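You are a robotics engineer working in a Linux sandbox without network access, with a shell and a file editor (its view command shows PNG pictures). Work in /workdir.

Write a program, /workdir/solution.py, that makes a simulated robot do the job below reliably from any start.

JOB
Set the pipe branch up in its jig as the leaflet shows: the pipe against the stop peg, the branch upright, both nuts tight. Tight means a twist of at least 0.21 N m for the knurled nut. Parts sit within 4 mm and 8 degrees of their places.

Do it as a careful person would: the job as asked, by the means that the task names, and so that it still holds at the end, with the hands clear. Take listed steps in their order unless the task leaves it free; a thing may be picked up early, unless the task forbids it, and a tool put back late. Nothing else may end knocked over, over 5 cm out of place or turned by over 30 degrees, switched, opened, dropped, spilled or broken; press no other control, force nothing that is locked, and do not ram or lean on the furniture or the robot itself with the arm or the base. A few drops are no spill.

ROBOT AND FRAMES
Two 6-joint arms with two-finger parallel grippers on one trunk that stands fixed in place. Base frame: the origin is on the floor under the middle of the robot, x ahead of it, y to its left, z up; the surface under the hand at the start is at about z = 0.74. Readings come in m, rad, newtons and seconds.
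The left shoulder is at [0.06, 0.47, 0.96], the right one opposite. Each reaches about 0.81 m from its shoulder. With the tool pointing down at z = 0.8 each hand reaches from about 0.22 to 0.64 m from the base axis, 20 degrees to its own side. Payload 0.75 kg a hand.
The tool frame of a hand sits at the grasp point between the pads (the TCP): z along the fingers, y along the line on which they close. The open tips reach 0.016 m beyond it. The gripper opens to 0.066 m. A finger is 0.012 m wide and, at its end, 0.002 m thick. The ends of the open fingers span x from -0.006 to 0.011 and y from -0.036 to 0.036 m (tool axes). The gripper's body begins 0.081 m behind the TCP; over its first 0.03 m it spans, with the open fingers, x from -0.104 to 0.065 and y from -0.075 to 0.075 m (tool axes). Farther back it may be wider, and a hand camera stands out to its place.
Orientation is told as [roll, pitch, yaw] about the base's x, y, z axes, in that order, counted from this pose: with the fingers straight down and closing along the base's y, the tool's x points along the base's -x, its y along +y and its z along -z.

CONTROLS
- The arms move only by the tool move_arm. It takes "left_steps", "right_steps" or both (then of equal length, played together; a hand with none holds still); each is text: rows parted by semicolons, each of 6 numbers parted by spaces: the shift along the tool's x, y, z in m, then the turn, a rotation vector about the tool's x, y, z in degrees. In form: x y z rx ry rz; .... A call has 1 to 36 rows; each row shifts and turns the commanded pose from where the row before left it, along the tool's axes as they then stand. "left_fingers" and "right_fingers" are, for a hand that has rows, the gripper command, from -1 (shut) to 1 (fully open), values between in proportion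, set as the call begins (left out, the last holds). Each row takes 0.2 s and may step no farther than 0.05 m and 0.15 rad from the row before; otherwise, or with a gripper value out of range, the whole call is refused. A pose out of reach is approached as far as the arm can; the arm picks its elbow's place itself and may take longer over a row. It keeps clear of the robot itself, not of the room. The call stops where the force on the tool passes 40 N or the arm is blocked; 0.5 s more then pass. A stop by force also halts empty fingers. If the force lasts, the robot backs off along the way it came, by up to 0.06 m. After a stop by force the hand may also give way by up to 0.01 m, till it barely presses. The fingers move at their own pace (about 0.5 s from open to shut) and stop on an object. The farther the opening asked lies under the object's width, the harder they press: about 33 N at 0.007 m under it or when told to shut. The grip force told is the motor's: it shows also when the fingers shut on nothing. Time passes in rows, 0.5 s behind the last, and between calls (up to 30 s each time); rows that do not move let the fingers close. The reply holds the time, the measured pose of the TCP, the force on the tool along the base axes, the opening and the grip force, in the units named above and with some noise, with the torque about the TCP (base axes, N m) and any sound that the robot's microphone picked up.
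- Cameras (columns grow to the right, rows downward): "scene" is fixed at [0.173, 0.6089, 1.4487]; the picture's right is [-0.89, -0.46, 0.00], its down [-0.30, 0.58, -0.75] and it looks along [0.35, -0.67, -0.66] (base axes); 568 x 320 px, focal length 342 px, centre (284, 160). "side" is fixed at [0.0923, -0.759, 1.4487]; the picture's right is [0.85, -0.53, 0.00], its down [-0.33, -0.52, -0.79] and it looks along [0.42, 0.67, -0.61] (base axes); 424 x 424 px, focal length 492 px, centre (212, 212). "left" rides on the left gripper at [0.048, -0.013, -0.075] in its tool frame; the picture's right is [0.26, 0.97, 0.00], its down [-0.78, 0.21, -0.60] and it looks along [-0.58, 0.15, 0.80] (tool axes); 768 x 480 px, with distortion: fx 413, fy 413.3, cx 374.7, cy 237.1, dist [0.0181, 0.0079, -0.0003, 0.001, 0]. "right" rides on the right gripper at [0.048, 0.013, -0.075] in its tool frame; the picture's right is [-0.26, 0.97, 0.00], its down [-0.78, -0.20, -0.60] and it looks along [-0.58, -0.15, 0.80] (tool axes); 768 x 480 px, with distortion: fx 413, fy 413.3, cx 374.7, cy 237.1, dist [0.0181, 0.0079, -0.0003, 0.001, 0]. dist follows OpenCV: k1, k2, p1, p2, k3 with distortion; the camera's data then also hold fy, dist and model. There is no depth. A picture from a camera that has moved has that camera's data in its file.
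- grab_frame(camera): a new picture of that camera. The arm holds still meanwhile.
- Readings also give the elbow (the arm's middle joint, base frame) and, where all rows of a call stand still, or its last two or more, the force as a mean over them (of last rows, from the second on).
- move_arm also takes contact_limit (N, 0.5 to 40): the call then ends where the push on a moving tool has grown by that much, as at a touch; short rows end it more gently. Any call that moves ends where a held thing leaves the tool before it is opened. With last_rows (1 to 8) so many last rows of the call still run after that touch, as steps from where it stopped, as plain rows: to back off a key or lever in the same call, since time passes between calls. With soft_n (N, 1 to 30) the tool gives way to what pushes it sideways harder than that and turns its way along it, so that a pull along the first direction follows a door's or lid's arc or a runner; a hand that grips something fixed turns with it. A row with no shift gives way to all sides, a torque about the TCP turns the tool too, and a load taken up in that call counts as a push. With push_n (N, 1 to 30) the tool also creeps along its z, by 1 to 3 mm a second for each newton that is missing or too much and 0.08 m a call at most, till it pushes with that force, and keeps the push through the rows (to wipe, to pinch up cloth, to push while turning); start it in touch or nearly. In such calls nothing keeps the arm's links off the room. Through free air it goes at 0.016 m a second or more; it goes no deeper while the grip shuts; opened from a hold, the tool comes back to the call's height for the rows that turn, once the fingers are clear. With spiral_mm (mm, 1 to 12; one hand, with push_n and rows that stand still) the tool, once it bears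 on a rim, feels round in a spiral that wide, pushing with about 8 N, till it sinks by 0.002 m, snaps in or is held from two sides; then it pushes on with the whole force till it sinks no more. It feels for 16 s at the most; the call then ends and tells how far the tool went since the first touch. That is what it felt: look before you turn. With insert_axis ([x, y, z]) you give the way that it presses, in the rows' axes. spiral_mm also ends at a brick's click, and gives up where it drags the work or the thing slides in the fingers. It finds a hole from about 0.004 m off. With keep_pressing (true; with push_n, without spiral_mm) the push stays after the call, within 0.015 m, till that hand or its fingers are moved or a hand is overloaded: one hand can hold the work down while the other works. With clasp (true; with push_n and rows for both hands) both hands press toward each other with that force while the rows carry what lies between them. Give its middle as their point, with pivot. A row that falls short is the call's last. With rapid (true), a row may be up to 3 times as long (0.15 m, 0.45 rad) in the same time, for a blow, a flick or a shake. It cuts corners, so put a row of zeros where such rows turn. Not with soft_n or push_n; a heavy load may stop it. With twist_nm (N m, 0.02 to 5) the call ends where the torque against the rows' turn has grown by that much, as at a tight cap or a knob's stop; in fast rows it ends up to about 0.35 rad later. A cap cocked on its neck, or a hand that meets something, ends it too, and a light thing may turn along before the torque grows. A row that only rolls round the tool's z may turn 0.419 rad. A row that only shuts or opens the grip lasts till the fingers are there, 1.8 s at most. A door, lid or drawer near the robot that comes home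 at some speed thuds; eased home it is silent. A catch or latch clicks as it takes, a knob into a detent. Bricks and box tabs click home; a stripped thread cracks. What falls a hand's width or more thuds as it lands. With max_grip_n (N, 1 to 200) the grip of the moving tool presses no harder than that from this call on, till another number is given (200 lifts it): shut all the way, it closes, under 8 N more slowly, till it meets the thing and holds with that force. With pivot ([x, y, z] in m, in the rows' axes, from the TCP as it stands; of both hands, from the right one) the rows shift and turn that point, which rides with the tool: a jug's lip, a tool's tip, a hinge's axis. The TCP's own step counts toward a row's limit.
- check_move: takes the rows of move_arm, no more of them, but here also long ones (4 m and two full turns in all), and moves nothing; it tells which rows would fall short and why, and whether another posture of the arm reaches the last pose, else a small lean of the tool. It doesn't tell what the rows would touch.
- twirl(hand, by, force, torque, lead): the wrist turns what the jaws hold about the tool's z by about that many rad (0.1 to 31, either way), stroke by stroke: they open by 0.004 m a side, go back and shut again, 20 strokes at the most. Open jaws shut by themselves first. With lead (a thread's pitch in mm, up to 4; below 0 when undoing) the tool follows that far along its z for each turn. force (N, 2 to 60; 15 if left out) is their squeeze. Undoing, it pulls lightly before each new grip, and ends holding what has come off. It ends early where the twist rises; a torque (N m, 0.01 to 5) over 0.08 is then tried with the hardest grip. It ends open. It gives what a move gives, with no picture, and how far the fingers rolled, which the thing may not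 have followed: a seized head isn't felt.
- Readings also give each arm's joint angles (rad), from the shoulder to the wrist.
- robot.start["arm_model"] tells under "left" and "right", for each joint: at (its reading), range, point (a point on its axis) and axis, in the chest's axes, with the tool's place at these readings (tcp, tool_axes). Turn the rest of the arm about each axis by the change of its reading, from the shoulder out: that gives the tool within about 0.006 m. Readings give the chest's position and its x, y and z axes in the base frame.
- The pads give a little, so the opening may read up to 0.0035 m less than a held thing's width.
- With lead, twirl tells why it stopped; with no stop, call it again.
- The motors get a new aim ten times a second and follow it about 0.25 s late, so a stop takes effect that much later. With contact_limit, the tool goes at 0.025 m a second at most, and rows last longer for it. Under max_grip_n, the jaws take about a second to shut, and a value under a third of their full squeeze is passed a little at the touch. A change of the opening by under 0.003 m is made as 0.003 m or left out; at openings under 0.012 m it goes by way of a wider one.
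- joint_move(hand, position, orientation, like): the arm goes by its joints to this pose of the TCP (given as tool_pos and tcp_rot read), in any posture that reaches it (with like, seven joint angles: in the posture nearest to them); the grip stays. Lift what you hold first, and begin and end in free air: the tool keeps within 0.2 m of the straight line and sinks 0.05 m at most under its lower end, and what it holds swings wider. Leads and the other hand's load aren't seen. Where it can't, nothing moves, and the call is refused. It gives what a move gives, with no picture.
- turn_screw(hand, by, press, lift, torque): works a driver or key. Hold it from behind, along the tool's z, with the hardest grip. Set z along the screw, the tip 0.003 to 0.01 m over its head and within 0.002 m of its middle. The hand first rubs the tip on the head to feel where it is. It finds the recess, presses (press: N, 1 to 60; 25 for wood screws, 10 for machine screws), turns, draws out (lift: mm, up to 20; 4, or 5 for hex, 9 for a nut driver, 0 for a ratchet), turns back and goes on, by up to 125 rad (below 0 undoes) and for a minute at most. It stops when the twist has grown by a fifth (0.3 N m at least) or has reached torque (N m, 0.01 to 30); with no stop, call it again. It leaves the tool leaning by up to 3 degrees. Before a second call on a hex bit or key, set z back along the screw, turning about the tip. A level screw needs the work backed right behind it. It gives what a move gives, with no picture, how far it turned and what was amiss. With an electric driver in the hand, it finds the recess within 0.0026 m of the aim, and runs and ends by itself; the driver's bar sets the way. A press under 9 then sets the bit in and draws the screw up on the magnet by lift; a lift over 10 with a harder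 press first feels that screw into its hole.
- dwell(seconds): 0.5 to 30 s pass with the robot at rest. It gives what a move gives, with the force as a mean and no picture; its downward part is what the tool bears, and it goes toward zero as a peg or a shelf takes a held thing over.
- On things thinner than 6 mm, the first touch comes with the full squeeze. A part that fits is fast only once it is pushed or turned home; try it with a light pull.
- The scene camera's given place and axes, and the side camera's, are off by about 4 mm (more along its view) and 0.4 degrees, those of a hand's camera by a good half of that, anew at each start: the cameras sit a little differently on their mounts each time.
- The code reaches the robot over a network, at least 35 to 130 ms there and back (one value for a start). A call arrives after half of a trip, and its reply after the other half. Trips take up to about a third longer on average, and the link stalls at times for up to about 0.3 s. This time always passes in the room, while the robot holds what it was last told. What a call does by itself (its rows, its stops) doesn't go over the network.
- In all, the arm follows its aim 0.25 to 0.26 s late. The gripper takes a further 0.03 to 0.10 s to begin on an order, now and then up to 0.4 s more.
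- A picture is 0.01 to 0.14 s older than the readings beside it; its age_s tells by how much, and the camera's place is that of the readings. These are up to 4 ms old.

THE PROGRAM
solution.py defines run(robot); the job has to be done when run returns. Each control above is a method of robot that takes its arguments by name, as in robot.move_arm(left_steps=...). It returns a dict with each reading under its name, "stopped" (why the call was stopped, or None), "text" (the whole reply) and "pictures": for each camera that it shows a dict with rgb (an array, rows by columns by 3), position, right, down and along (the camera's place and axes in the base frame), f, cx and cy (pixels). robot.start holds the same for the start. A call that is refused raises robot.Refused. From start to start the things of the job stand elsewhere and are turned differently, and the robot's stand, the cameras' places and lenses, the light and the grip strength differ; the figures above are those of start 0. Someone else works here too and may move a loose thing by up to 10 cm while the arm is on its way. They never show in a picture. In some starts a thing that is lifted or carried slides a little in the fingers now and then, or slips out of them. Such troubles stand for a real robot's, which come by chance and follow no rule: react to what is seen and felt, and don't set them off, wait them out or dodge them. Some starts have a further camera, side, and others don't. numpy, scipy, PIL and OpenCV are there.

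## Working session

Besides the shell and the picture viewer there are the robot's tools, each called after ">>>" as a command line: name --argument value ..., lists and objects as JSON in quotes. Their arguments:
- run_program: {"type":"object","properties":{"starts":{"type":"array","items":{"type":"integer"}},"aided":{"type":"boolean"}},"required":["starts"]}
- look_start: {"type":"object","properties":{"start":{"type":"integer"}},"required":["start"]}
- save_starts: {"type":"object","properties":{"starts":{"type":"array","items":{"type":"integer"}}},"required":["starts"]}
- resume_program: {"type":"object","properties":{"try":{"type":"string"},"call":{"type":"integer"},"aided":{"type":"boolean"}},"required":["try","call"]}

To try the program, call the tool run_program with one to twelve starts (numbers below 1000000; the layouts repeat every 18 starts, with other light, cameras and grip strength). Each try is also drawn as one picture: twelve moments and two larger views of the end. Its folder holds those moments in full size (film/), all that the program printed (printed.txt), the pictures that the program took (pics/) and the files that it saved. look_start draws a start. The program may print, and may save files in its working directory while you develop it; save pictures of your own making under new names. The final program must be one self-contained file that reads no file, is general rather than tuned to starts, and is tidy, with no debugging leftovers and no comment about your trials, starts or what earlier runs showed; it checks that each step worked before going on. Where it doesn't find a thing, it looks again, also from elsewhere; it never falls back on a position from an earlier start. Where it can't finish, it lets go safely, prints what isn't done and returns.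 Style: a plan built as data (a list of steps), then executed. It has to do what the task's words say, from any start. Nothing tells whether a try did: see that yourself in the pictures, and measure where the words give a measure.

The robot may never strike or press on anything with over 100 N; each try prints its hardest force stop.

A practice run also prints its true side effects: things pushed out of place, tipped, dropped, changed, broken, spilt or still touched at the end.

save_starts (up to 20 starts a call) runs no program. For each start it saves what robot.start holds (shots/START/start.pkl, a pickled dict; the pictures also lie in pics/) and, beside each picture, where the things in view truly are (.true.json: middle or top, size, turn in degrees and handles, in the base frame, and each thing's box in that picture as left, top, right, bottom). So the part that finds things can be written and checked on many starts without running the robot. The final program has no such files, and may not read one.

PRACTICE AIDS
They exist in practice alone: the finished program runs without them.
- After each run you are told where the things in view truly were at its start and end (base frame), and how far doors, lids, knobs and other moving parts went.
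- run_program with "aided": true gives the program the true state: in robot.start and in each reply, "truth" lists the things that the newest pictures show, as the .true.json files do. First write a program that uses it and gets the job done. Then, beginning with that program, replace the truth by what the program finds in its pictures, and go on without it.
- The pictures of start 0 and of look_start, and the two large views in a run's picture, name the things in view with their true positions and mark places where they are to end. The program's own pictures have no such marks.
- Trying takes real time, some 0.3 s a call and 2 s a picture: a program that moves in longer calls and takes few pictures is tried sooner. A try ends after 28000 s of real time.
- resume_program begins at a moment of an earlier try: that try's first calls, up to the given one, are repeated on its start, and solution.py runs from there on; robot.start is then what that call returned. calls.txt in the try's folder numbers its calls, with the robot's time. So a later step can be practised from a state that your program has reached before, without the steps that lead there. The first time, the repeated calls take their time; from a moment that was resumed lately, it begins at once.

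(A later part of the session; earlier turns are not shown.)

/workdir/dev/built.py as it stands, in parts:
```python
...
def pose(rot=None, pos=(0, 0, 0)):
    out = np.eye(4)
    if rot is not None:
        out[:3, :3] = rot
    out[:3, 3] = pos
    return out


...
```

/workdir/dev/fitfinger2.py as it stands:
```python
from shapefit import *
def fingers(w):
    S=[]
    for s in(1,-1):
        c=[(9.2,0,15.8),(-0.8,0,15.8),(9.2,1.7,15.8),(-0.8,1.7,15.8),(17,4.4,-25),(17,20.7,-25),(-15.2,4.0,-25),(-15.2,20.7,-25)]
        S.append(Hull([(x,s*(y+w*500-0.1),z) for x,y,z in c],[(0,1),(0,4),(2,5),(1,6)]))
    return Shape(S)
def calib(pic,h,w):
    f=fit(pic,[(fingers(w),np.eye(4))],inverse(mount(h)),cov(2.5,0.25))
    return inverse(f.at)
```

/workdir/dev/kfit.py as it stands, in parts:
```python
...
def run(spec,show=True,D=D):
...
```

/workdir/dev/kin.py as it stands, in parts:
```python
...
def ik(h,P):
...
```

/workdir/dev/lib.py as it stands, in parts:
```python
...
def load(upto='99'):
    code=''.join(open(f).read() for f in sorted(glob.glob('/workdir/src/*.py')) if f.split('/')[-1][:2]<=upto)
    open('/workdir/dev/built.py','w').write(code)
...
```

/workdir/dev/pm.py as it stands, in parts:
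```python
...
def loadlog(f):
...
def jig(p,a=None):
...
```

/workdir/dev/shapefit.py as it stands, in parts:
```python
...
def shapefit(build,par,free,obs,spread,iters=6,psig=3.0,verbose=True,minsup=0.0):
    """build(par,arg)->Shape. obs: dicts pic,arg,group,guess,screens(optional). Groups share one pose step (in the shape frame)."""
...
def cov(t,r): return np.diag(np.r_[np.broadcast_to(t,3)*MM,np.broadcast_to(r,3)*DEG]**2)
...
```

```bash
cd /workdir/dev && cat > /tmp/a.py <<'E'
import sys; sys.path.insert(0,'/workdir/dev')
from kfit import *
b={**base,'mnt':([.001]*3+[.003]*3,'arm'),'plate2':([.003,.003,0,0,0,.003],'start'),'gain':(0.05,'all')}
run(b)
for k,v in dict(sag=(0.03,'all'),lash=(0.02,'all'),fr=(1,'all'),sg=(0.02,'all'),len=(.01,'all'),base=([.01]*3+[.03]*3,'arm'),base2=([.01]*3+[.03]*3,'side')).items():
    run({**b,k:v},False)
run({**b,'sag':(0.03,'all'),'fr':(1,'all'),'len':(.01,'all'),'s':(.02,'all'),'c':(.02,'all')})
E
export OMP_NUM_THREADS=1; time python /tmp/a.py
```

```text
['off', 'plate', 'mnt', 'plate2', 'gain'] chi [12.22 20.8 ] rms [1.15 0.82 0.7  0.2  0.29 0.19] med [0.72 0.51 0.41 0.12 0.18 0.15]
   off (0, 'left') [ 0.89 -0.94  0.36 -3.59  2.25  0.98]
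   off (0, 'right') [ 0.58 -1.11  0.37 -1.19  1.49 -2.08]
   off (2, 'left') [ 0.07 -1.38  0.85 -0.61  0.34 -0.54]
   off (2, 'right') [-1.18 -1.08  0.16  2.16  1.58 -1.32]
   off (3, 'left') [ 0.5  -0.84  0.   -0.45  0.82 -4.4 ]
   off (3, 'right') [-0.27 -1.07  0.77 -1.06  1.57  6.78]
   plate None [-4.09 -0.93 -0.58  0.   -0.   -0.  ]
   mnt (0, 'left') [ 1.38 -0.26  0.16  0.07 -0.17 -0.  ]
   mnt (0, 'right') [ 1.07  0.19 -0.42 -0.06 -0.04 -0.01]
   mnt (2, 'left') [ 1.09 -0.17  0.19  0.06 -0.11  0.  ]
   mnt (2, 'right') [ 1.65  0.28  0.86  0.13 -0.22 -0.  ]
   mnt (3, 'left') [ 1.34 -0.27 -0.8   0.02 -0.16  0.01]
   mnt (3, 'right') [ 0.84  0.74 -1.14  0.23 -0.02  0.02]
   plate2 0 [-2.93  1.52  0.   -0.   -0.    0.09]
   plate2 2 [ 2.69  1.22 -0.    0.   -0.    0.01]
   plate2 3 [-0.14 -2.82 -0.    0.    0.   -0.24]
   gain None [1.7  1.55 1.17 0.22 0.7  0.03]
['off', 'plate', 'mnt', 'plate2', 'gain', 'sag'] chi [11.88 20.6 ] rms [1.15 0.84 0.67 0.2  0.3  0.19] med [0.68 0.48 0.38 0.12 0.18 0.15]
['off', 'plate', 'mnt', 'plate2', 'gain', 'lash'] chi [12.19 20.2 ] rms [1.15 0.81 0.74 0.2  0.29 0.2 ] med [0.74 0.53 0.48 0.13 0.21 0.15]
['off', 'plate', 'mnt', 'plate2', 'gain', 'fr'] chi [10.82 19.49] rms [1.07 0.82 0.74 0.21 0.29 0.18] med [0.67 0.46 0.45 0.1  0.18 0.13]
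['off', 'plate', 'mnt', 'plate2', 'gain', 'sg'] chi [11.28 19.14] rms [1.11 0.84 0.69 0.21 0.3  0.18] med [0.71 0.49 0.41 0.12 0.18 0.12]
['off', 'plate', 'mnt', 'plate2', 'gain', 'len'] chi [11.93 20.31] rms [1.15 0.87 0.78 0.22 0.31 0.2 ] med [0.76 0.56 0.46 0.13 0.22 0.15]
['off', 'plate', 'mnt', 'plate2', 'gain', 'base'] chi [ 9.58 17.83] rms [0.88 0.78 0.59 0.18 0.21 0.18] med [0.49 0.51 0.3  0.11 0.12 0.12]
['off', 'plate', 'mnt', 'plate2', 'gain', 'base2'] chi [11.03 17.77] rms [1.   0.84 0.64 0.21 0.25 0.17] med [0.64 0.56 0.38 0.13 0.16 0.12]
['off', 'plate', 'mnt', 'plate2', 'gain', 'sag', 'fr', 'len', 's', 'c'] chi [ 9.97 17.8 ] rms [1.12 0.85 0.75 0.22 0.31 0.18] med [0.66 0.51 0.42 0.14 0.19 0.13]
   off (0, 'left') [-0.33 -4.64 -0.44 -3.11  2.61  1.02]
   off (0, 'right') [-0.65 -4.79 -0.45 -0.82  1.9  -1.98]
   off (2, 'left') [-1.14 -5.19  0.22 -0.22  0.63 -0.54]
   off (2, 'right') [-2.39 -4.98 -0.43  2.48  1.92 -1.13]
   off (3, 'left') [-0.7  -4.53 -0.84 -0.11  1.17 -4.35]
   off (3, 'right') [-1.53 -4.84  0.05 -0.71  1.97  6.88]
   plate None [-5.79 -1.17 -4.39 -0.   -0.   -0.  ]
   mnt (0, 'left') [ 1.16 -0.11  0.38  0.1  -0.19 -0.  ]
   mnt (0, 'right') [ 1.07  0.06 -0.41 -0.11 -0.12 -0.  ]
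   mnt (2, 'left') [ 0.75  0.05  0.31  0.11 -0.07  0.  ]
   mnt (2, 'right') [ 1.06  0.37  1.41  0.09 -0.17 -0.  ]
   mnt (3, 'left') [ 1.12 -0.06 -0.64  0.06 -0.16  0.01]
   mnt (3, 'right') [ 0.51  0.74 -1.04  0.17 -0.01  0.02]
   plate2 0 [-2.9   1.56  0.   -0.   -0.    0.09]
   plate2 2 [ 2.33  1.43 -0.   -0.   -0.   -0.04]
   plate2 3 [ 0.05 -3.09 -0.    0.    0.   -0.25]
   gain None [ 3.09  2.41  2.91 -2.42 -0.56 -0.08]
   sag None [ 0.   -0.08  0.42  1.01 -0.02 -1.95]
   fr None [0.17 0.02 0.07 0.3  0.12 0.23]
   len None [-2.45  0.78  1.04]
   s None [-0.22  2.55 -1.4   2.95 -0.14  0.2 ]
   c None [ 1.98  3.58  0.99 -0.38 -1.47 -0.01]
real	0m18.967s
user	0m18.804s
sys	0m0.080s
```

```bash
cd /workdir/dev && cat > /tmp/a.py <<'E'
import sys; sys.path.insert(0,'/workdir/dev')
from kfit import *
b={**base,'mnt':([.001]*3+[.003]*3,'arm'),'plate2':([.003,.003,0,0,0,.003],'start')}
for d in D: d['at0']=d['at'].copy()
for s in(0.96,0.98,1.0,1.02):
    for d in D: d['at']=d['at0'].copy();d['at'][:3,3]*=s
    print(s);run(b,False);run({**b,'gain':(0.05,'all')},False)
for d in D: d['at']=d['at0'].copy()
run({**b,'gain':(0.05,'all'),'base':([.01]*3+[.03]*3,'arm'),'fr':(1,'all')})
for d in D: print(d['n'],d['h'][0],d['count'],d['q'],d['res'])
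E
export OMP_NUM_THREADS=1; time python /tmp/a.py
```

```text
0.96
['off', 'plate', 'mnt', 'plate2'] chi [12.05 20.16] rms [0.9  0.76 0.71 0.2  0.23 0.13] med [0.56 0.49 0.48 0.16 0.15 0.09]
['off', 'plate', 'mnt', 'plate2', 'gain'] chi [ 9.64 18.02] rms [0.86 0.59 0.57 0.18 0.23 0.13] med [0.47 0.41 0.36 0.12 0.15 0.09]
0.98
['off', 'plate', 'mnt', 'plate2'] chi [12.46 22.34] rms [1.04 0.86 0.79 0.23 0.29 0.14] med [0.7  0.58 0.46 0.15 0.21 0.1 ]
['off', 'plate', 'mnt', 'plate2', 'gain'] chi [ 9.66 17.51] rms [0.94 0.6  0.55 0.17 0.25 0.13] med [0.61 0.36 0.35 0.11 0.17 0.09]
1.0
['off', 'plate', 'mnt', 'plate2'] chi [22.18 45.82] rms [1.72 1.77 1.51 0.4  0.46 0.2 ] med [1.11 1.28 1.04 0.26 0.32 0.12]
['off', 'plate', 'mnt', 'plate2', 'gain'] chi [12.22 20.8 ] rms [1.15 0.82 0.7  0.2  0.29 0.19] med [0.72 0.51 0.41 0.12 0.18 0.15]
1.02
['off', 'plate', 'mnt', 'plate2'] chi [32.13 76.3 ] rms [2.64 2.73 2.33 0.55 0.65 0.28] med [1.66 1.91 1.62 0.36 0.4  0.18]
['off', 'plate', 'mnt', 'plate2', 'gain'] chi [14.84 25.61] rms [1.42 1.14 0.96 0.25 0.35 0.28] med [0.76 0.79 0.55 0.14 0.23 0.22]
['off', 'plate', 'mnt', 'plate2', 'gain', 'base', 'fr'] chi [ 9.42 15.82] rms [0.86 0.78 0.6  0.19 0.22 0.17] med [0.53 0.48 0.4  0.11 0.12 0.11]
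   off (0, 'left') [ 1.25 -1.32 -0.28 -3.48  2.13  0.9 ]
   off (0, 'right') [ 1.68 -2.3  -0.32 -1.17  1.69 -2.11]
   off (2, 'left') [ 1.01 -1.57  0.2  -0.56  0.15 -0.41]
   off (2, 'right') [-0.88  0.2  -0.58  2.11  1.05 -0.97]
   off (3, 'left') [ 1.13 -1.23 -0.63 -0.43  0.61 -4.35]
   off (3, 'right') [ 0.07 -0.59  0.07 -1.06  1.22  6.96]
   plate None [ 5.04 -2.53 -0.33 -0.   -0.    0.  ]
   mnt (0, 'left') [ 1.59 -0.22 -0.74  0.04 -0.22 -0.  ]
   mnt (0, 'right') [ 1.06  0.16 -1.69 -0.05 -0.03 -0.01]
   mnt (2, 'left') [ 1.07 -0.23 -0.63  0.05 -0.08  0.  ]
   mnt (2, 'right') [ 1.33  0.55  1.08  0.1  -0.16 -0.  ]
   mnt (3, 'left') [ 1.59  0.05 -1.48  0.11 -0.2   0.01]
   mnt (3, 'right') [ 1.    0.6  -0.86  0.12 -0.07  0.02]
   plate2 0 [ 0.49  0.43  0.    0.   -0.   -0.  ]
   plate2 2 [-0.04 -0.39 -0.   -0.   -0.    0.  ]
   plate2 3 [ 0.01 -0.27 -0.   -0.   -0.    0.  ]
   gain None [1.13 1.37 1.3  0.37 0.74 0.03]
   base (0, 'left') [-0.59 15.19 -2.05  0.99  0.86  0.28]
   base (0, 'right') [ -4.8  -19.99  -5.14  -1.11   1.53  -1.23]
   base (2, 'left') [-2.22 12.45 -0.07  0.73  0.86  0.64]
   base (2, 'right') [ 2.71 -8.14  9.9   0.09  0.16  0.17]
   base (3, 'left') [-2.09 16.68 -2.43  0.93  0.83  0.69]
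   base (3, 'right') [  1.96 -13.67   3.49  -0.6    0.41   0.06]
   fr None [0.08 0.01 0.04 0.21 0.07 0.16]
0 r 619 [0.32 0.3  1.75 0.73 1.12 0.07] [-0.58 -0.44 -1.78 -0.04  0.28 -0.3 ]
0 r 371 [ 0.75  0.76  0.82 -0.05  1.34  2.27] [ 1.14  0.23  0.88  0.21 -0.2  -0.1 ]
0 r 139 [0.66 0.66 1.13 0.24 1.33 1.78] [-0.1   0.56  0.87  0.16 -0.07  0.18]
0 r 390 [0.61 0.88 0.58 0.44 1.57 1.3 ] [-0.17  0.96  0.11  0.12  0.06  0.25]
0 r 483 [0.77 0.86 0.61 0.1  1.85 1.1 ] [-0.12  0.41 -0.58  0.06  0.05  0.17]
0 r 623 [ 0.89  0.57  1.36 -0.35  1.15  0.1 ] [ 0.43  0.72  0.4   0.28 -0.08  0.17]
0 r 383 [ 0.69  0.84  0.68 -0.02  1.43 -1.87] [ 0.63  0.27 -0.08  0.   -0.13  0.  ]
0 r 348 [ 1.07  0.79  0.97 -0.53  1.24 -0.26] [-0.85  1.    0.48  0.38  0.12  0.06]
0 r 461 [ 0.54  0.59  1.18  0.17  1.36 -0.18] [ 0.48 -0.49  0.13 -0.18 -0.2  -0.12]
0 r 404 [ 0.7   0.59  1.06 -0.03  1.35 -1.62] [ 1.04  0.27  0.52  0.06 -0.22  0.04]
0 r 258 [ 0.79  0.65  1.11 -0.15  1.29 -1.08] [-0.64  1.09  0.16  0.44  0.1  -0.07]
0 r 405 [0.88 0.67 1.04 0.16 1.12 1.3 ] [ 1.42  1.49  1.65  0.56 -0.47  0.07]
0 r 386 [0.53 0.38 1.58 0.46 1.03 1.66] [-0.61 -0.33 -0.03  0.03  0.07 -0.34]
0 r 632 [0.78 0.65 0.93 0.21 1.5  0.28] [-0.26  1.79 -0.51  0.24 -0.    0.24]
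0 r 189 [ 0.74  0.76  0.93 -0.18  1.51  0.03] [ 0.24 -0.26 -0.32 -0.09 -0.12  0.02]
0 r 294 [0.38 0.51 1.33 0.53 1.19 2.  ] [-0.64  0.66 -0.06  0.26  0.09 -0.06]
0 l 201 [0.46 0.6  1.13 0.48 1.25 1.51] [-1.22 -0.38 -0.19 -0.24  0.25  0.18]
0 l 372 [0.73 0.62 1.04 0.11 1.33 0.5 ] [-0.49  0.1  -0.48  0.13  0.16  0.1 ]
0 l 413 [ 1.14  0.83  0.82 -0.52  1.35 -2.24] [ 0.58 -0.37 -0.55  0.1  -0.13 -0.06]
0 l 438 [0.64 0.5  1.29 0.32 1.19 0.74] [-1.15 -0.5  -1.31 -0.05  0.16  0.07]
0 l 281 [ 0.73  0.27  1.69 -0.06  0.72 -2.84] [-0.4  -0.89 -0.21 -0.31 -0.04 -0.05]
0 l 631 [ 0.98  0.8   0.77 -0.28  1.14 -2.67] [ 0.09  0.54 -0.39  0.19  0.02 -0.04]
0 l 229 [ 0.71  0.9   0.54  0.    1.69 -0.49] [-0.34  0.9  -0.44  0.13  0.14 -0.02]
0 l 239 [ 0.32  0.81  0.96  0.58  1.49 -0.7 ] [-0.55  1.15  0.77  0.15  0.09  0.11]
0 l 553 [0.73 0.49 1.32 0.03 1.25 0.13] [-1.19  0.45  0.06  0.06  0.29  0.09]
0 l 621 [ 0.77  0.78  0.72 -0.04  1.46 -2.08] [ 0.11 -0.46 -0.55 -0.12 -0.02 -0.11]
0 l 374 [0.7  0.75 0.95 0.09 1.32 0.31] [-0.33 -0.23  0.21 -0.08  0.15  0.11]
0 l 376 [ 1.05  0.52  1.38 -0.39  1.04  0.68] [-0.53 -0.48 -0.84 -0.    0.23 -0.13]
0 l 629 [ 1.04  0.9   0.61 -0.57  1.76 -0.85] [ 0.13 -0.15  0.02 -0.1  -0.02  0.11]
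0 l 758 [ 0.88  0.63  1.23 -0.1   1.12 -0.22] [-0.09  0.2   0.18  0.06  0.1  -0.05]
0 l 134 [0.74 0.76 0.71 0.04 1.56 2.2 ] [-3.16 -0.34 -0.38 -0.03  0.78 -0.12]
0 l 711 [ 0.61  0.77  1.03  0.48  0.98 -2.46] [-0.59  0.15  0.89 -0.05  0.05 -0.13]
2 r 577 [0.32 0.3  1.74 0.73 1.13 0.08] [-1.41 -1.09 -0.87  0.08  0.19 -0.59]
2 r 405 [ 0.75  0.76  0.82 -0.06  1.34  2.28] [ 1.2  -0.1   0.51 -0.01 -0.34 -0.12]
2 r 290 [0.66 0.66 1.13 0.24 1.33 1.78] [-0.06 -0.76  1.16  0.01 -0.08 -0.22]
2 r 425 [0.61 0.87 0.61 0.44 1.55 1.29] [-0.38  1.61 -0.67  0.19  0.07 -0.1 ]
2 r 496 [0.77 0.84 0.63 0.09 1.84 1.1 ] [-0.24  0.89 -0.13  0.41  0.07  0.18]
2 r 721 [ 0.89  0.57  1.36 -0.36  1.15  0.1 ] [-0.41  0.58  0.46  0.05 -0.04  0.24]
2 r 465 [ 0.69  0.84  0.67 -0.02  1.44 -1.87] [-0.26 -0.7  -0.18 -0.19 -0.04 -0.06]
2 r 343 [ 1.07  0.8   0.96 -0.54  1.25 -0.26] [-1.73 -0.17 -0.02 -0.    0.41  0.49]
2 r 658 [ 0.54  0.58  1.18  0.17  1.36 -0.19] [-0.27 -0.83  0.46 -0.07  0.16 -0.3 ]
2 r 435 [ 0.7   0.6   1.06 -0.03  1.35 -1.62] [ 0.09  0.1  -0.29 -0.1   0.2  -0.04]
2 r 387 [ 0.79  0.65  1.11 -0.15  1.29 -1.08] [-0.54  0.11 -0.24 -0.01  0.15  0.07]
2 r 433 [0.88 0.67 1.04 0.16 1.12 1.3 ] [-0.04  0.94  1.14  0.26 -0.1   0.13]
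2 r 237 [0.53 0.36 1.6  0.46 1.03 1.67] [-2.37  0.14 -0.26 -0.04  0.28 -0.34]
2 r 652 [0.78 0.65 0.94 0.2  1.5  0.28] [-0.87  0.86 -0.46  0.19  0.05  0.18]
2 r 390 [ 0.75  0.75  0.93 -0.18  1.51  0.04] [-0.71  0.22 -0.02 -0.22  0.05 -0.1 ]
2 l 322 [0.46 0.61 1.13 0.48 1.26 1.51] [-0.81 -1.33 -0.54 -0.43  0.24  0.11]
2 l 580 [0.73 0.62 1.03 0.11 1.33 0.5 ] [ 0.04 -0.26 -0.06 -0.06  0.26 -0.01]
2 l 417 [ 1.14  0.83  0.81 -0.52  1.35 -2.23] [ 1.71  1.23  0.2   0.34 -0.35 -0.18]
2 l 496 [0.64 0.5  1.29 0.32 1.19 0.74] [-0.78  0.06 -0.63  0.07  0.05  0.03]
2 l 384 [ 0.72  0.26  1.69 -0.06  0.73 -2.84] [ 1.13 -0.85 -0.51 -0.26 -0.37 -0.25]
2 l 456 [ 0.98  0.8   0.76 -0.28  1.15 -2.67] [ 1.85  1.23  0.56  0.3  -0.3  -0.13]
2 l 212 [ 0.71  0.9   0.55 -0.    1.68 -0.5 ] [-0.85  0.39 -0.5   0.03  0.13  0.02]
2 l 387 [ 0.32  0.81  0.97  0.58  1.49 -0.7 ] [ 0.32  0.99  0.02  0.16 -0.13  0.17]
2 l 659 [0.74 0.48 1.32 0.02 1.25 0.14] [-0.07 -0.02 -0.16 -0.03  0.   -0.1 ]
2 l 462 [ 0.77  0.78  0.71 -0.04  1.46 -2.08] [ 0.38 -1.    0.27 -0.04 -0.14 -0.06]
2 l 306 [0.7  0.74 0.95 0.09 1.32 0.31] [-0.38 -0.25 -0.05 -0.03  0.09  0.01]
2 l 483 [ 1.05  0.51  1.38 -0.39  1.05  0.68] [-0.39 -2.4  -1.11 -0.47  0.22 -0.17]
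2 l 812 [ 1.04  0.91  0.6  -0.57  1.76 -0.86] [ 0.02  0.06 -0.14 -0.01  0.04  0.17]
2 l 706 [ 0.88  0.63  1.22 -0.11  1.13 -0.21] [-0.24 -1.08  0.4  -0.27 -0.01 -0.15]
2 l 208 [0.74 0.76 0.71 0.04 1.55 2.2 ] [ 0.85  0.22 -0.25  0.01 -0.23 -0.08]
2 l 366 [ 0.61  0.76  1.04  0.47  0.98 -2.46] [-0.15 -0.24  0.44 -0.15 -0.11  0.12]
3 r 523 [0.33 0.3  1.75 0.73 1.13 0.08] [-1.3  -1.14 -0.04 -0.1   0.25 -0.49]
3 r 372 [ 0.75  0.76  0.82 -0.05  1.35  2.27] [ 0.39 -0.42  0.45 -0.18 -0.2  -0.04]
3 r 285 [0.65 0.66 1.12 0.25 1.34 1.78] [-0.22 -1.    0.91 -0.06 -0.01 -0.24]
3 r 379 [0.61 0.87 0.59 0.44 1.56 1.29] [ 1.03  0.25 -0.98 -0.25 -0.11 -0.03]
3 r 318 [0.77 0.84 0.63 0.1  1.84 1.1 ] [ 0.44 -0.74 -0.03 -0.05 -0.1   0.2 ]
3 r 717 [ 0.89  0.56  1.36 -0.35  1.15  0.09] [ 0.52  0.55  0.67  0.08 -0.24  0.08]
3 r 429 [ 0.69  0.84  0.66 -0.02  1.44 -1.88] [ 0.5   0.04 -0.01 -0.12  0.08 -0.01]
3 r 376 [ 1.07  0.79  0.97 -0.53  1.24 -0.26] [-0.67  0.49  0.54  0.09  0.14  0.25]
3 r 621 [ 0.54  0.57  1.19  0.17  1.36 -0.19] [-0.55 -0.86  0.21 -0.22 -0.1  -0.24]
3 r 395 [ 0.7   0.59  1.06 -0.03  1.35 -1.62] [ 0.18  0.52 -0.15  0.13  0.01 -0.05]
3 r 390 [ 0.79  0.65  1.11 -0.14  1.29 -1.09] [-0.79  0.19  0.06  0.15 -0.    0.07]
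3 r 475 [0.88 0.67 1.04 0.16 1.12 1.31] [ 1.21  0.31  0.94  0.03 -0.28  0.16]
3 r 236 [0.53 0.36 1.59 0.47 1.03 1.65] [-0.6   0.03  0.03  0.02 -0.1  -0.21]
3 r 649 [0.78 0.65 0.92 0.21 1.51 0.28] [ 0.21  0.74 -0.1   0.19 -0.06  0.14]
3 r 270 [ 0.74  0.75  0.92 -0.18  1.51  0.03] [ 0.76 -1.12  1.36 -0.35 -0.35 -0.04]
3 l 341 [0.46 0.62 1.1  0.47 1.27 1.52] [-0.82 -0.85  0.38 -0.28  0.13 -0.07]
3 l 674 [0.73 0.62 1.03 0.11 1.33 0.5 ] [-0.53 -0.    0.17 -0.03  0.3  -0.04]
3 l 405 [ 1.14  0.84  0.8  -0.53  1.36 -2.23] [ 0.57  0.52 -0.43  0.2   0.01  0.08]
3 l 417 [0.64 0.51 1.28 0.32 1.19 0.74] [-0.56  0.39 -0.18  0.01  0.21  0.12]
3 l 327 [ 0.73  0.26  1.69 -0.07  0.73 -2.84] [ 2.95 -0.3   1.87  0.07 -1.06 -0.06]
3 l 519 [ 0.98  0.79  0.79 -0.29  1.13 -2.66] [ 0.59  0.58  0.71  0.16 -0.19 -0.18]
3 l 196 [ 0.71  0.92  0.52 -0.01  1.7  -0.49] [-1.38 -0.4  -0.42 -0.03  0.38  0.17]
3 l 404 [ 0.32  0.82  0.94  0.57  1.51 -0.7 ] [ 0.02  0.15 -0.49 -0.04 -0.01 -0.01]
3 l 677 [0.74 0.5  1.31 0.02 1.25 0.13] [ 0.14 -0.08 -0.68  0.02 -0.11 -0.06]
3 l 418 [ 0.77  0.78  0.72 -0.04  1.46 -2.09] [-0.42 -1.42  0.52 -0.22  0.01 -0.06]
3 l 366 [0.7  0.75 0.94 0.09 1.32 0.31] [-0.27 -0.17  0.11  0.02  0.21 -0.14]
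3 l 428 [ 1.04  0.51  1.4  -0.4   1.03  0.68] [ 0.12 -2.56 -0.06 -0.49  0.04 -0.  ]
3 l 742 [ 1.04  0.92  0.59 -0.58  1.77 -0.85] [-0.05  0.25  0.17 -0.09  0.12  0.15]
3 l 691 [ 0.88  0.63  1.22 -0.12  1.13 -0.21] [-0.65 -0.95 -0.33 -0.24 -0.01 -0.19]
3 l 229 [0.74 0.76 0.7  0.04 1.55 2.2 ] [-0.42 -0.5  -0.49 -0.12  0.18 -0.13]
3 l 268 [ 0.61  0.77  1.03  0.47  0.97 -2.46] [-0.53 -0.44 -0.01 -0.33  0.28 -0.08]
real	0m15.964s
user	0m15.882s
sys	0m0.060s
```

```bash
cd /workdir/dev && cat >> pm.py <<'E'
JIG=dict(hx=72,hy=155,th=15.5,bx=60,by=143,br=5.3,bh=1.1,px=-13.9,py=-128.6,pr=5.8,ax=-13.9,dx=36,dy=98,dr=3.9,dh=12.3,dt=15.2,dr2=2.6,sx=22.2,sy=60,sr=3.9,sh=89,st=91.1,sr2=3.0,tx=54.2,tr=7.9,tz=62.1,nr=3.0,nh=73,nt=75.9,nr2=1.5)
E
cat > refit.py <<'E'
from kfit import *
J=jig(JIG);old=pickle.load(open('/workdir/dev/jigfits.pkl','rb'));i=0;obs=[]
for n in(0,2,3):
    for k,o in enumerate(loadlog(f'006_start{n}')):
        d=old[i];i+=1
        g=d['at'].copy()
        if 'scaled' not in d: g[:3,3]*=0.968
        o.update(guess=g,group=f'{n}_{k}',d=d)
        if not(n in(2,3) and k==15): obs.append(o)
JIG['sx2']=0
par,steps=shapefit(jig,JIG,[k for k in JIG if k not in('sy','sx2')],obs,cov(3,1),iters=8)
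print({k:round(float(v),2) for k,v in par.items()})
J=jig(par)
for o in obs:
    f=fit(o['pic'],[(J,np.eye(4))],o['at'],cov(2,0.5));o['d'].update(at=f.at,info=f.info,sup=f.support,scaled=1)
pickle.dump(old,open('/workdir/dev/jigfits.pkl','wb'))
E
export OMP_NUM_THREADS=1; time python refit.py; cat > /tmp/a.py <<'E'
import sys; sys.path.insert(0,'/workdir/dev')
from kfit import *
b={**base,'mnt':([.001]*3+[.003]*3,'arm'),'mnt0':([.002]*3+[.005]*3,'all'),'plate2':([.003,.003,0,0,0,.003],'start')}
run(b)
for k,v in dict(sag=(0.03,'all'),sag1=(0.03,'arm'),lash=(0.02,'all'),lash1=(0.02,'arm'),fr=(1,'all'),sg=(0.02,'all'),gain=(0.05,'all'),gain1=(0.05,'arm'),len=(.01,'all'),len1=(.01,'arm'),base=([.01]*3+[.03]*3,'arm'),base1=([.01]*3+[.03]*3,'start')).items():
    run({**b,k:v},False)
E
python /tmp/a.py
```

```text
hx=71.88(0.03) hy=154.91(0.05) th=15.47(0.11) bx=59.90(0.04) by=142.92(0.05) br=5.19(0.02) bh=1.33(0.06) px=-13.85(0.06) py=-128.54(0.07) pr=5.75(0.04) ax=-13.93(0.03) dx=35.93(0.02) dy=98.00(0.03) dr=3.80(0.02) dh=11.71(0.21) dt=15.10(0.06) dr2=2.64(0.02) sx=22.28(0.03) sr=3.82(0.01) sh=89.00(3.00) st=91.14(0.08) sr2=3.08(0.03) tx=54.18(0.04) tr=7.83(0.01) tz=62.32(0.07) nr=2.96(0.03) nh=73.75(0.17) nt=76.03(0.08) nr2=1.51(0.03)
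support [0.56 0.63 0.67 0.64 0.61 0.56 0.69 0.57 0.63 0.61 0.6  0.65 0.62 0.59 0.67 0.64 0.77 0.68 0.71 0.63 0.8  0.73 0.75 0.79 0.72 0.7  0.65 0.65 0.61 0.66 0.8  0.62 0.66 0.6  0.62 0.57 0.65 0.62 0.59
 0.61 0.58 0.56 0.57 0.62 0.53 0.63 0.68 0.66 0.7  0.78 0.68 0.79 0.69 0.77 0.57 0.67 0.66 0.74 0.74 0.65 0.66 0.67 0.63 0.77 0.67 0.75 0.69 0.8  0.68 0.68 0.68 0.68 0.7  0.67 0.71 0.68 0.7  0.79
 0.61 0.65 0.74 0.68 0.78 0.68 0.69 0.6  0.63 0.61 0.68 0.69 0.64 0.64 0.59 0.59]
{'hx': 71.88, 'hy': 154.91, 'th': 15.47, 'bx': 59.9, 'by': 142.92, 'br': 5.19, 'bh': 1.33, 'px': -13.85, 'py': -128.54, 'pr': 5.75, 'ax': -13.93, 'dx': 35.93, 'dy': 98.0, 'dr': 3.8, 'dh': 11.71, 'dt': 15.1, 'dr2': 2.64, 'sx': 22.28, 'sy': 60.0, 'sr': 3.82, 'sh': 89.0, 'st': 91.14, 'sr2': 3.08, 'tx': 54.18, 'tr': 7.83, 'tz': 62.32, 'nr': 2.96, 'nh': 73.75, 'nt': 76.03, 'nr2': 1.51, 'sx2': 0.0}
['off', 'plate', 'mnt', 'mnt0', 'plate2'] chi [ 9.98 18.25] rms [0.97 0.62 0.58 0.19 0.26 0.12] med [0.51 0.39 0.39 0.12 0.15 0.09]
   off (0, 'left') [ 1.06  0.43 -0.07 -3.44  1.51  1.09]
   off (0, 'right') [ 0.8   0.24 -0.07 -1.23  0.92 -2.02]
   off (2, 'left') [ 0.22 -0.05  0.44 -0.54 -0.41 -0.56]
   off (2, 'right') [-0.97  0.25 -0.28  2.14  0.92 -1.24]
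   off (3, 'left') [ 0.67  0.48 -0.42 -0.36  0.05 -4.37]
   off (3, 'right') [-0.1   0.21  0.4  -1.09  0.92  6.87]
   plate None [-4.24 -0.61 -2.83 -0.   -0.   -0.  ]
   mnt (0, 'left') [ 0.01 -0.19 -0.14 -0.03  0.02 -0.  ]
   mnt (0, 'right') [-0.15 -0.17 -0.09 -0.09  0.01 -0.01]
   mnt (2, 'left') [-0.04  0.12  0.48 -0.03 -0.02  0.  ]
   mnt (2, 'right') [ 0.24 -0.06  1.09  0.07 -0.08 -0.  ]
   mnt (3, 'left') [ 0.09 -0.   -0.2  -0.06 -0.03  0.01]
   mnt (3, 'right') [-0.28  0.32 -0.94  0.16  0.07  0.02]
   mnt0 None [-0.51  0.09  0.84  0.05 -0.11  0.05]
   plate2 0 [-2.18  2.53  0.   -0.    0.    0.16]
   plate2 2 [ 2.32  0.92 -0.   -0.   -0.   -0.02]
   plate2 3 [-0.52 -3.51 -0.    0.    0.   -0.26]
['off', 'plate', 'mnt', 'mnt0', 'plate2', 'sag'] chi [ 9.98 17.78] rms [0.97 0.62 0.57 0.19 0.26 0.12] med [0.51 0.37 0.38 0.11 0.14 0.08]
['off', 'plate', 'mnt', 'mnt0', 'plate2', 'sag1'] chi [ 9.48 16.66] rms [0.92 0.67 0.61 0.21 0.26 0.14] med [0.48 0.38 0.37 0.11 0.15 0.08]
['off', 'plate', 'mnt', 'mnt0', 'plate2', 'lash'] chi [10.06 17.72] rms [0.96 0.63 0.57 0.19 0.26 0.13] med [0.51 0.4  0.39 0.1  0.15 0.08]
['off', 'plate', 'mnt', 'mnt0', 'plate2', 'lash1'] chi [ 9.13 17.45] rms [0.95 0.66 0.59 0.2  0.27 0.13] med [0.46 0.43 0.34 0.13 0.15 0.07]
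['off', 'plate', 'mnt', 'mnt0', 'plate2', 'fr'] chi [10.25 16.05] rms [0.91 0.59 0.61 0.19 0.26 0.1 ] med [0.52 0.34 0.43 0.1  0.14 0.06]
['off', 'plate', 'mnt', 'mnt0', 'plate2', 'sg'] chi [ 9.48 17.52] rms [0.96 0.6  0.58 0.18 0.26 0.11] med [0.53 0.31 0.38 0.11 0.14 0.07]
['off', 'plate', 'mnt', 'mnt0', 'plate2', 'gain'] chi [ 9.25 17.53] rms [0.97 0.61 0.56 0.19 0.26 0.12] med [0.47 0.37 0.36 0.1  0.15 0.08]
['off', 'plate', 'mnt', 'mnt0', 'plate2', 'gain1'] chi [ 8.49 18.25] rms [0.9  0.65 0.55 0.19 0.25 0.13] med [0.46 0.37 0.34 0.11 0.13 0.09]
['off', 'plate', 'mnt', 'mnt0', 'plate2', 'len'] chi [10.  18.3] rms [0.97 0.62 0.59 0.19 0.26 0.12] med [0.5  0.4  0.37 0.12 0.15 0.09]
['off', 'plate', 'mnt', 'mnt0', 'plate2', 'len1'] chi [ 9.85 18.02] rms [0.93 0.63 0.67 0.2  0.26 0.12] med [0.5  0.39 0.38 0.13 0.16 0.08]
['off', 'plate', 'mnt', 'mnt0', 'plate2', 'base'] chi [ 9.53 17.58] rms [0.78 0.59 0.56 0.17 0.21 0.14] med [0.39 0.41 0.3  0.09 0.1  0.08]
['off', 'plate', 'mnt', 'mnt0', 'plate2', 'base1'] chi [ 9.67 17.88] rms [0.87 0.58 0.58 0.17 0.22 0.12] med [0.36 0.39 0.35 0.1  0.1  0.08]
real	1m12.526s
user	1m10.985s
sys	0m1.500s
```

```bash
cd /workdir
ls runs/004_start0 runs/005_start0; head -c 3500 runs/005_start0/printed.txt; echo; head -c 1200 runs/005_start0/calls.txt
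```

```text
runs/004_start0:
calls.txt
film
film.png
log.pkl
pics
printed.txt
solution.py

runs/005_start0:
calls.txt
film
film.png
log.pkl
pics
printed.txt
solution.py

1 2.4 s move_arm
2 3.3 s move_arm
3 4.0 s move_arm
4 4.8 s move_arm
5 5.6 s move_arm
6 6.3 s move_arm
7 7.1 s move_arm
8 7.9 s move_arm
9 8.7 s move_arm
10 9.4 s move_arm
11 10.2 s move_arm
12 11.0 s move_arm
13 11.8 s move_arm
14 12.5 s move_arm
15 13.3 s move_arm
16 14.1 s move_arm
17 14.8 s move_arm
18 15.6 s move_arm
19 16.4 s move_arm
20 17.2 s move_arm
21 17.9 s move_arm
22 18.7 s move_arm
23 19.5 s move_arm
24 20.2 s move_arm
25 21.0 s move_arm
26 21.8 s move_arm
27 22.6 s move_arm
28 23.3 s move_arm
29 24.1 s move_arm
30 24.9 s move_arm
31 25.7 s move_arm
32 26.4 s move_arm
33 28.6 s move_arm
34 30.8 s move_arm
35 32.9 s move_arm
36 35.1 s move_arm
37 37.3 s move_arm
38 39.5 s move_arm
39 41.6 s move_arm
40 43.8 s move_arm
41 46.0 s move_arm
42 48.2 s move_arm
43 49.1 s move_arm
44 49.9 s move_arm
45 50.7 s move_arm
46 51.4 s move_arm
47 52.2 s move_arm
48 53.0 s move_arm
49 53.8 s move_arm
50 54.5 s move_arm
51 55.3 s move_arm
52 56.1 s move_arm
53 56.9 s move_arm
54 57.6 s move_arm
55 58.4 s move_arm
56 59.2 s move_arm
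57 59.9 s move_arm
58 60.7 s move_arm
59 61.5 s move_arm
60 62.2 s move_arm
61 63.1 s move_arm
62 63.9 s move_arm
63 64.6 s move_arm
64 65.4 s move_arm
65 
```

```bash
cd /workdir && tail -n 32 runs/005_start0/solution.py; cat > /tmp/a.py <<'E'
import sys,pickle; sys.path.insert(0,'/workdir/dev')
import numpy as np,kin
np.set_printoptions(precision=1,suppress=True,linewidth=200)
L=pickle.load(open('/workdir/runs/005_start0/log.pkl','rb'))
print(len(L),[type(x) for x in L[0]])
E
python /tmp/a.py
```

```text
def rows(A,B,step=0.04,ang=0.13,n=None):
    p,R,p1,R1=A[:3,3],A[:3,:3],B[:3,3],B[:3,:3]
    rv=Rot.from_matrix(R.T@R1).as_rotvec()
    n=n or max(1,int(np.ceil(max(np.linalg.norm(p1-p)/step,np.linalg.norm(rv)/ang))))
    out=[];Rk=R
    for k in range(n):
        d=Rk.T@(p1-p)/n
        out.append(' '.join('%.6f'%v for v in list(d)+list(np.degrees(rv/n))))
        Rk=Rk@Rot.from_rotvec(rv/n).as_matrix()
    return '; '.join(out)
def E(p,r=0,pi=0,y=0): return T(Rot.from_euler('xyz',[r,pi,y],degrees=True).as_matrix()@R0,p)
import pickle
def run(robot):
    log=[]
    cmd={h:pose(robot.start,h) for h in('left','right')}
    def go(h,P,n=None,**k):
        r=robot.move_arm(**{h+'_steps':rows(cmd[h],P,n=n)},**k)
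        cmd[h]=P
        log.append((h,P,{a:b for a,b in r.items() if a not in('pictures','truth')}))
        return r
    h,P='right',E([0.48,-0.1,0.9],0,-25,0)
    go(h,P)
    q0=ik(h,P)
    for j in (0,1,2,4):
        q=q0.copy();q[j]-=0.06;go(h,fk(h,q))
        for d in np.arange(30)*0.0007:
            q=q0.copy();q[j]+=d
            go(h,fk(h,q))
        for d in np.arange(1,11)*0.003:
            q=q0.copy();q[j]+=d+29*0.0007
            go(h,fk(h,q),n=8)
    pickle.dump(log,open('log.pkl','wb'))
165 [<class 'str'>, <class 'numpy.ndarray'>, <class 'dict'>]
```

```bash
cd /workdir && cat > /tmp/a.py <<'E'
import sys,pickle; sys.path.insert(0,'/workdir/dev')
import numpy as np,kin
from scipy.spatial.transform import Rotation as Rot
np.set_printoptions(precision=1,suppress=True,linewidth=200)
L=pickle.load(open('/workdir/runs/005_start0/log.pkl','rb'))
q0=kin.ik('right',L[0][1])
for i,(h,P,r) in enumerate(L[:84]):
    if i<8 or 22<i<42 or 58<i: 
        T=kin.pose(r,h);e=Rot.from_matrix(P[:3,:3]@kin.R0).as_euler('xyz')
        print(i,'cmd',(kin.ik(h,P)-q0)*1e3,'meas',(kin.ik(h,T)-q0)*1e3,P[:3,3]*1e3,e*1e3)
E
python /tmp/a.py
```

```text
0 cmd [0. 0. 0. 0. 0. 0.] meas [  2.6 -11.5  13.    6.3   9.2  -5.3] [ 480. -100.  900.] [   0.  -436.3    0. ]
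1 cmd [-60.   0.   0.   0.  -0.   0.] meas [-60.8  -6.2  10.7   5.6  -3.   -6.1] [ 501.4 -125.9  900. ] [   0.  -436.3  -60. ]
2 cmd [0. 0. 0. 0. 0. 0.] meas [-5.2 -5.3  6.2  7.1 -0.5 -5.6] [ 480. -100.  900.] [   0.  -436.3   -0. ]
3 cmd [0.7 0.  0.  0.  0.  0. ] meas [-2.6 -4.2  4.3  3.5 -0.3 -1.6] [479.7 -99.7 900. ] [   0.  -436.3    0.7]
4 cmd [1.4 0.  0.  0.  0.  0. ] meas [-2.4 -4.1  3.7  3.6  0.1 -1.6] [479.5 -99.4 900. ] [   0.  -436.3    1.4]
5 cmd [2.1 0.  0.  0.  0.  0. ] meas [-0.1 -2.9 -2.   4.1  5.1 -1.1] [479.2 -99.1 900. ] [   0.  -436.3    2.1]
6 cmd [2.8 0.  0.  0.  0.  0. ] meas [ 0.1 -2.7 -2.6  4.2  5.6 -1.2] [479.  -98.8 900. ] [   0.  -436.3    2.8]
7 cmd [ 3.5  0.  -0.   0.   0.   0. ] meas [ 0.3 -2.  -3.2  4.1  5.5 -0.9] [478.7 -98.5 900. ] [   0.  -436.3    3.5]
23 cmd [14.7  0.   0.   0.  -0.   0. ] meas [10.8 -0.1 -1.3  3.3 -0.1 -3.4] [474.5 -93.9 900. ] [   0.  -436.3   14.7]
24 cmd [15.4  0.  -0.   0.   0.  -0. ] meas [10.9  0.2 -1.7  3.3  0.1 -3.3] [474.3 -93.6 900. ] [   0.  -436.3   15.4]
25 cmd [16.1  0.  -0.  -0.  -0.   0. ] meas [11.2  0.3 -1.6  3.2 -0.  -2.9] [474.  -93.3 900. ] [   0.  -436.3   16.1]
26 cmd [16.8  0.   0.   0.  -0.  -0. ] meas [13.   0.2 -1.1  3.2 -0.5 -3. ] [473.7 -93.  900. ] [   0.  -436.3   16.8]
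27 cmd [17.5  0.   0.   0.   0.   0. ] meas [13.   0.3 -1.   3.1 -0.8 -2.8] [473.5 -92.7 900. ] [   0.  -436.3   17.5]
28 cmd [18.2  0.   0.   0.   0.   0. ] meas [15.3 -0.2  0.3  4.1 -3.  -2.9] [473.2 -92.4 900. ] [   0.  -436.3   18.2]
29 cmd [18.9  0.   0.   0.   0.   0. ] meas [15.3 -0.1  0.4  4.  -3.3 -2.8] [472.9 -92.1 900. ] [   0.  -436.3   18.9]
30 cmd [19.6  0.   0.   0.   0.   0. ] meas [16.8 -0.1 -0.3  3.1 -1.1 -2.9] [472.7 -91.8 900. ] [   0.  -436.3   19.6]
31 cmd [20.3  0.   0.   0.  -0.   0. ] meas [16.8  0.  -0.1  3.  -1.4 -2.8] [472.4 -91.6 900. ] [   0.  -436.3   20.3]
32 cmd [23.3  0.   0.   0.  -0.   0. ] meas [19.4  0.5 -0.9  3.2 -1.2 -3.4] [471.3 -90.3 900. ] [   0.  -436.3   23.3]
33 cmd [26.3  0.   0.   0.  -0.   0. ] meas [23.   2.7 -4.1  2.   1.7 -2.4] [470.1 -89.1 900. ] [   0.  -436.3   26.3]
34 cmd [29.3  0.  -0.   0.  -0.   0. ] meas [24.1  2.9 -6.   7.5  4.  -9.6] [469.  -87.9 900. ] [   0.  -436.3   29.3]
35 cmd [32.3  0.   0.   0.   0.   0. ] meas [26.8  3.4 -7.5  7.6  5.2 -9.3] [467.8 -86.6 900. ] [   0.  -436.3   32.3]
36 cmd [35.3  0.   0.   0.  -0.   0. ] meas [32.1  2.8 -8.9  7.7  7.5 -8.8] [466.7 -85.4 900. ] [   0.  -436.3   35.3]
37 cmd [38.3  0.   0.   0.   0.   0. ] meas [ 37.    3.5 -16.6   6.6  14.   -7.7] [465.5 -84.2 900. ] [   0.  -436.3   38.3]
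38 cmd [41.3  0.  -0.   0.   0.  -0. ] meas [ 40.3   4.2 -18.2   5.2  16.9  -6.1] [464.4 -83.  900. ] [   0.  -436.3   41.3]
39 cmd [44.3  0.  -0.  -0.  -0.   0. ] meas [ 42.7   6.3 -23.4  10.9  20.7 -13.4] [463.2 -81.8 900. ] [   0.  -436.3   44.3]
40 cmd [47.3  0.  -0.   0.   0.   0. ] meas [ 43.1   5.4 -21.5  11.4  17.  -14.8] [462.  -80.6 900. ] [   0.  -436.3   47.3]
41 cmd [50.3  0.   0.   0.  -0.   0. ] meas [ 48.    6.2 -23.5  12.5  19.  -15. ] [460.9 -79.4 900. ] [   0.  -436.3   50.3]
59 cmd [ 0.  11.2  0.  -0.  -0.   0. ] meas [  0.8   7.8 -21.8  12.3  16.9 -10.4] [ 479.5 -100.5  893.8] [  -9.1 -428.8    3.8]
60 cmd [-0.  11.9  0.   0.   0.   0. ] meas [  0.3   9.  -24.4  15.4  18.3 -13. ] [ 479.5 -100.6  893.4] [  -9.7 -428.3    4.1]
61 cmd [-0.  12.6  0.   0.   0.   0. ] meas [  0.3   9.1 -24.2  15.4  18.1 -12.9] [ 479.5 -100.6  893. ] [ -10.3 -427.8    4.3]
62 cmd [-0.  13.3  0.   0.  -0.  -0. ] meas [  0.8  14.8 -27.2  12.7  21.8 -10.2] [ 479.4 -100.6  892.6] [ -10.8 -427.4    4.5]
63 cmd [-0. 14.  0.  0.  0. -0.] meas [  0.8  15.3 -28.1  12.8  22.2 -10.4] [ 479.4 -100.7  892.2] [ -11.4 -426.9    4.8]
64 cmd [ 0.  14.7  0.  -0.  -0.   0. ] meas [  1.2  15.6 -28.6  12.8  22.5 -10. ] [ 479.4 -100.7  891.8] [ -12.  -426.4    5. ]
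65 cmd [-0.  15.4  0.   0.   0.   0. ] meas [  1.2  15.7 -28.5  12.7  22.3  -9.9] [ 479.3 -100.7  891.4] [ -12.5 -426.     5.2]
66 cmd [-0.  16.1  0.  -0.  -0.   0. ] meas [  1.3  16.1 -28.8  12.7  22.2  -9.7] [ 479.3 -100.8  891.1] [ -13.1 -425.5    5.5]
67 cmd [-0.  16.8  0.   0.   0.   0. ] meas [  0.9  15.9 -28.   14.3  21.3 -10.8] [ 479.3 -100.8  890.7] [ -13.7 -425.     5.7]
68 cmd [-0.  17.5  0.  -0.   0.   0. ] meas [  1.3  17.4 -26.4  12.7  19.5 -10.5] [ 479.2 -100.8  890.3] [ -14.2 -424.5    5.9]
69 cmd [ 0.  18.2  0.   0.   0.  -0. ] meas [  1.4  17.8 -26.8  12.6  19.5 -10.3] [ 479.2 -100.9  889.9] [ -14.8 -424.1    6.2]
70 cmd [ 0.  18.9  0.  -0.  -0.   0. ] meas [  1.2  22.2 -33.4  14.   27.8 -11.9] [ 479.2 -100.9  889.5] [ -15.4 -423.6    6.4]
71 cmd [-0.  19.6  0.  -0.  -0.   0. ] meas [  1.2  22.8 -34.1  14.   27.9 -11.9] [ 479.1 -101.   889.1] [ -15.9 -423.1    6.6]
72 cmd [ 0.  20.3 -0.   0.   0.  -0. ] meas [  1.4  22.7 -33.5  13.8  27.6 -11.6] [ 479.1 -101.   888.7] [ -16.5 -422.6    6.9]
73 cmd [ 0.  23.3  0.  -0.  -0.   0. ] meas [  1.3  24.1 -34.8  13.8  27.5 -11.6] [ 479.  -101.1  887.1] [ -18.9 -420.6    7.9]
74 cmd [ 0.  26.3  0.  -0.  -0.   0. ] meas [  2.2  25.  -30.9  13.1  22.4  -8.9] [ 478.8 -101.3  885.4] [ -21.3 -418.6    8.8]
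75 cmd [ 0.  29.3 -0.   0.   0.  -0. ] meas [  2.2  27.  -30.8  13.5  23.  -11.3] [ 478.7 -101.5  883.7] [ -23.7 -416.5    9.8]
76 cmd [ 0.  32.3  0.  -0.   0.   0. ] meas [  1.8  30.6 -30.2  14.4  16.6 -12.7] [ 478.5 -101.7  882.1] [ -26.1 -414.5   10.8]
77 cmd [ 0.  35.3  0.  -0.  -0.   0. ] meas [  1.9  34.5 -27.1  13.6  14.4 -11.8] [ 478.3 -101.8  880.4] [ -28.5 -412.5   11.8]
78 cmd [-0.  38.3  0.   0.   0.  -0. ] meas [  2.9  37.  -28.7  11.3  16.3  -7.6] [ 478.2 -102.   878.7] [ -30.9 -410.4   12.7]
79 cmd [-0.  41.3  0.  -0.  -0.   0. ] meas [  3.2  41.9 -27.7   7.   14.5  -9.5] [ 478.  -102.2  877.1] [ -33.3 -408.4   13.7]
80 cmd [ 0.  44.3  0.   0.  -0.  -0. ] meas [  4.4  45.3 -26.6   5.2  14.9  -8.9] [ 477.8 -102.4  875.4] [ -35.7 -406.3   14.6]
81 cmd [ 0.  47.3  0.   0.   0.   0. ] meas [  4.1  50.2 -28.5   5.7  14.  -10.3] [ 477.7 -102.6  873.8] [ -38.1 -404.3   15.6]
82 cmd [ 0.  50.3 -0.   0.   0.   0. ] meas [  4.4  50.6 -28.1   5.4  13.5  -9.7] [ 477.5 -102.8  872.1] [ -40.5 -402.2   16.5]
83 cmd [  0.   0. -60.  -0.  -0.   0.] meas [  4.9  48.2 -84.6   4.5  16.1  -9.6] [490.8 -88.1 920.9] [  50.  -476.2  -22. ]
```

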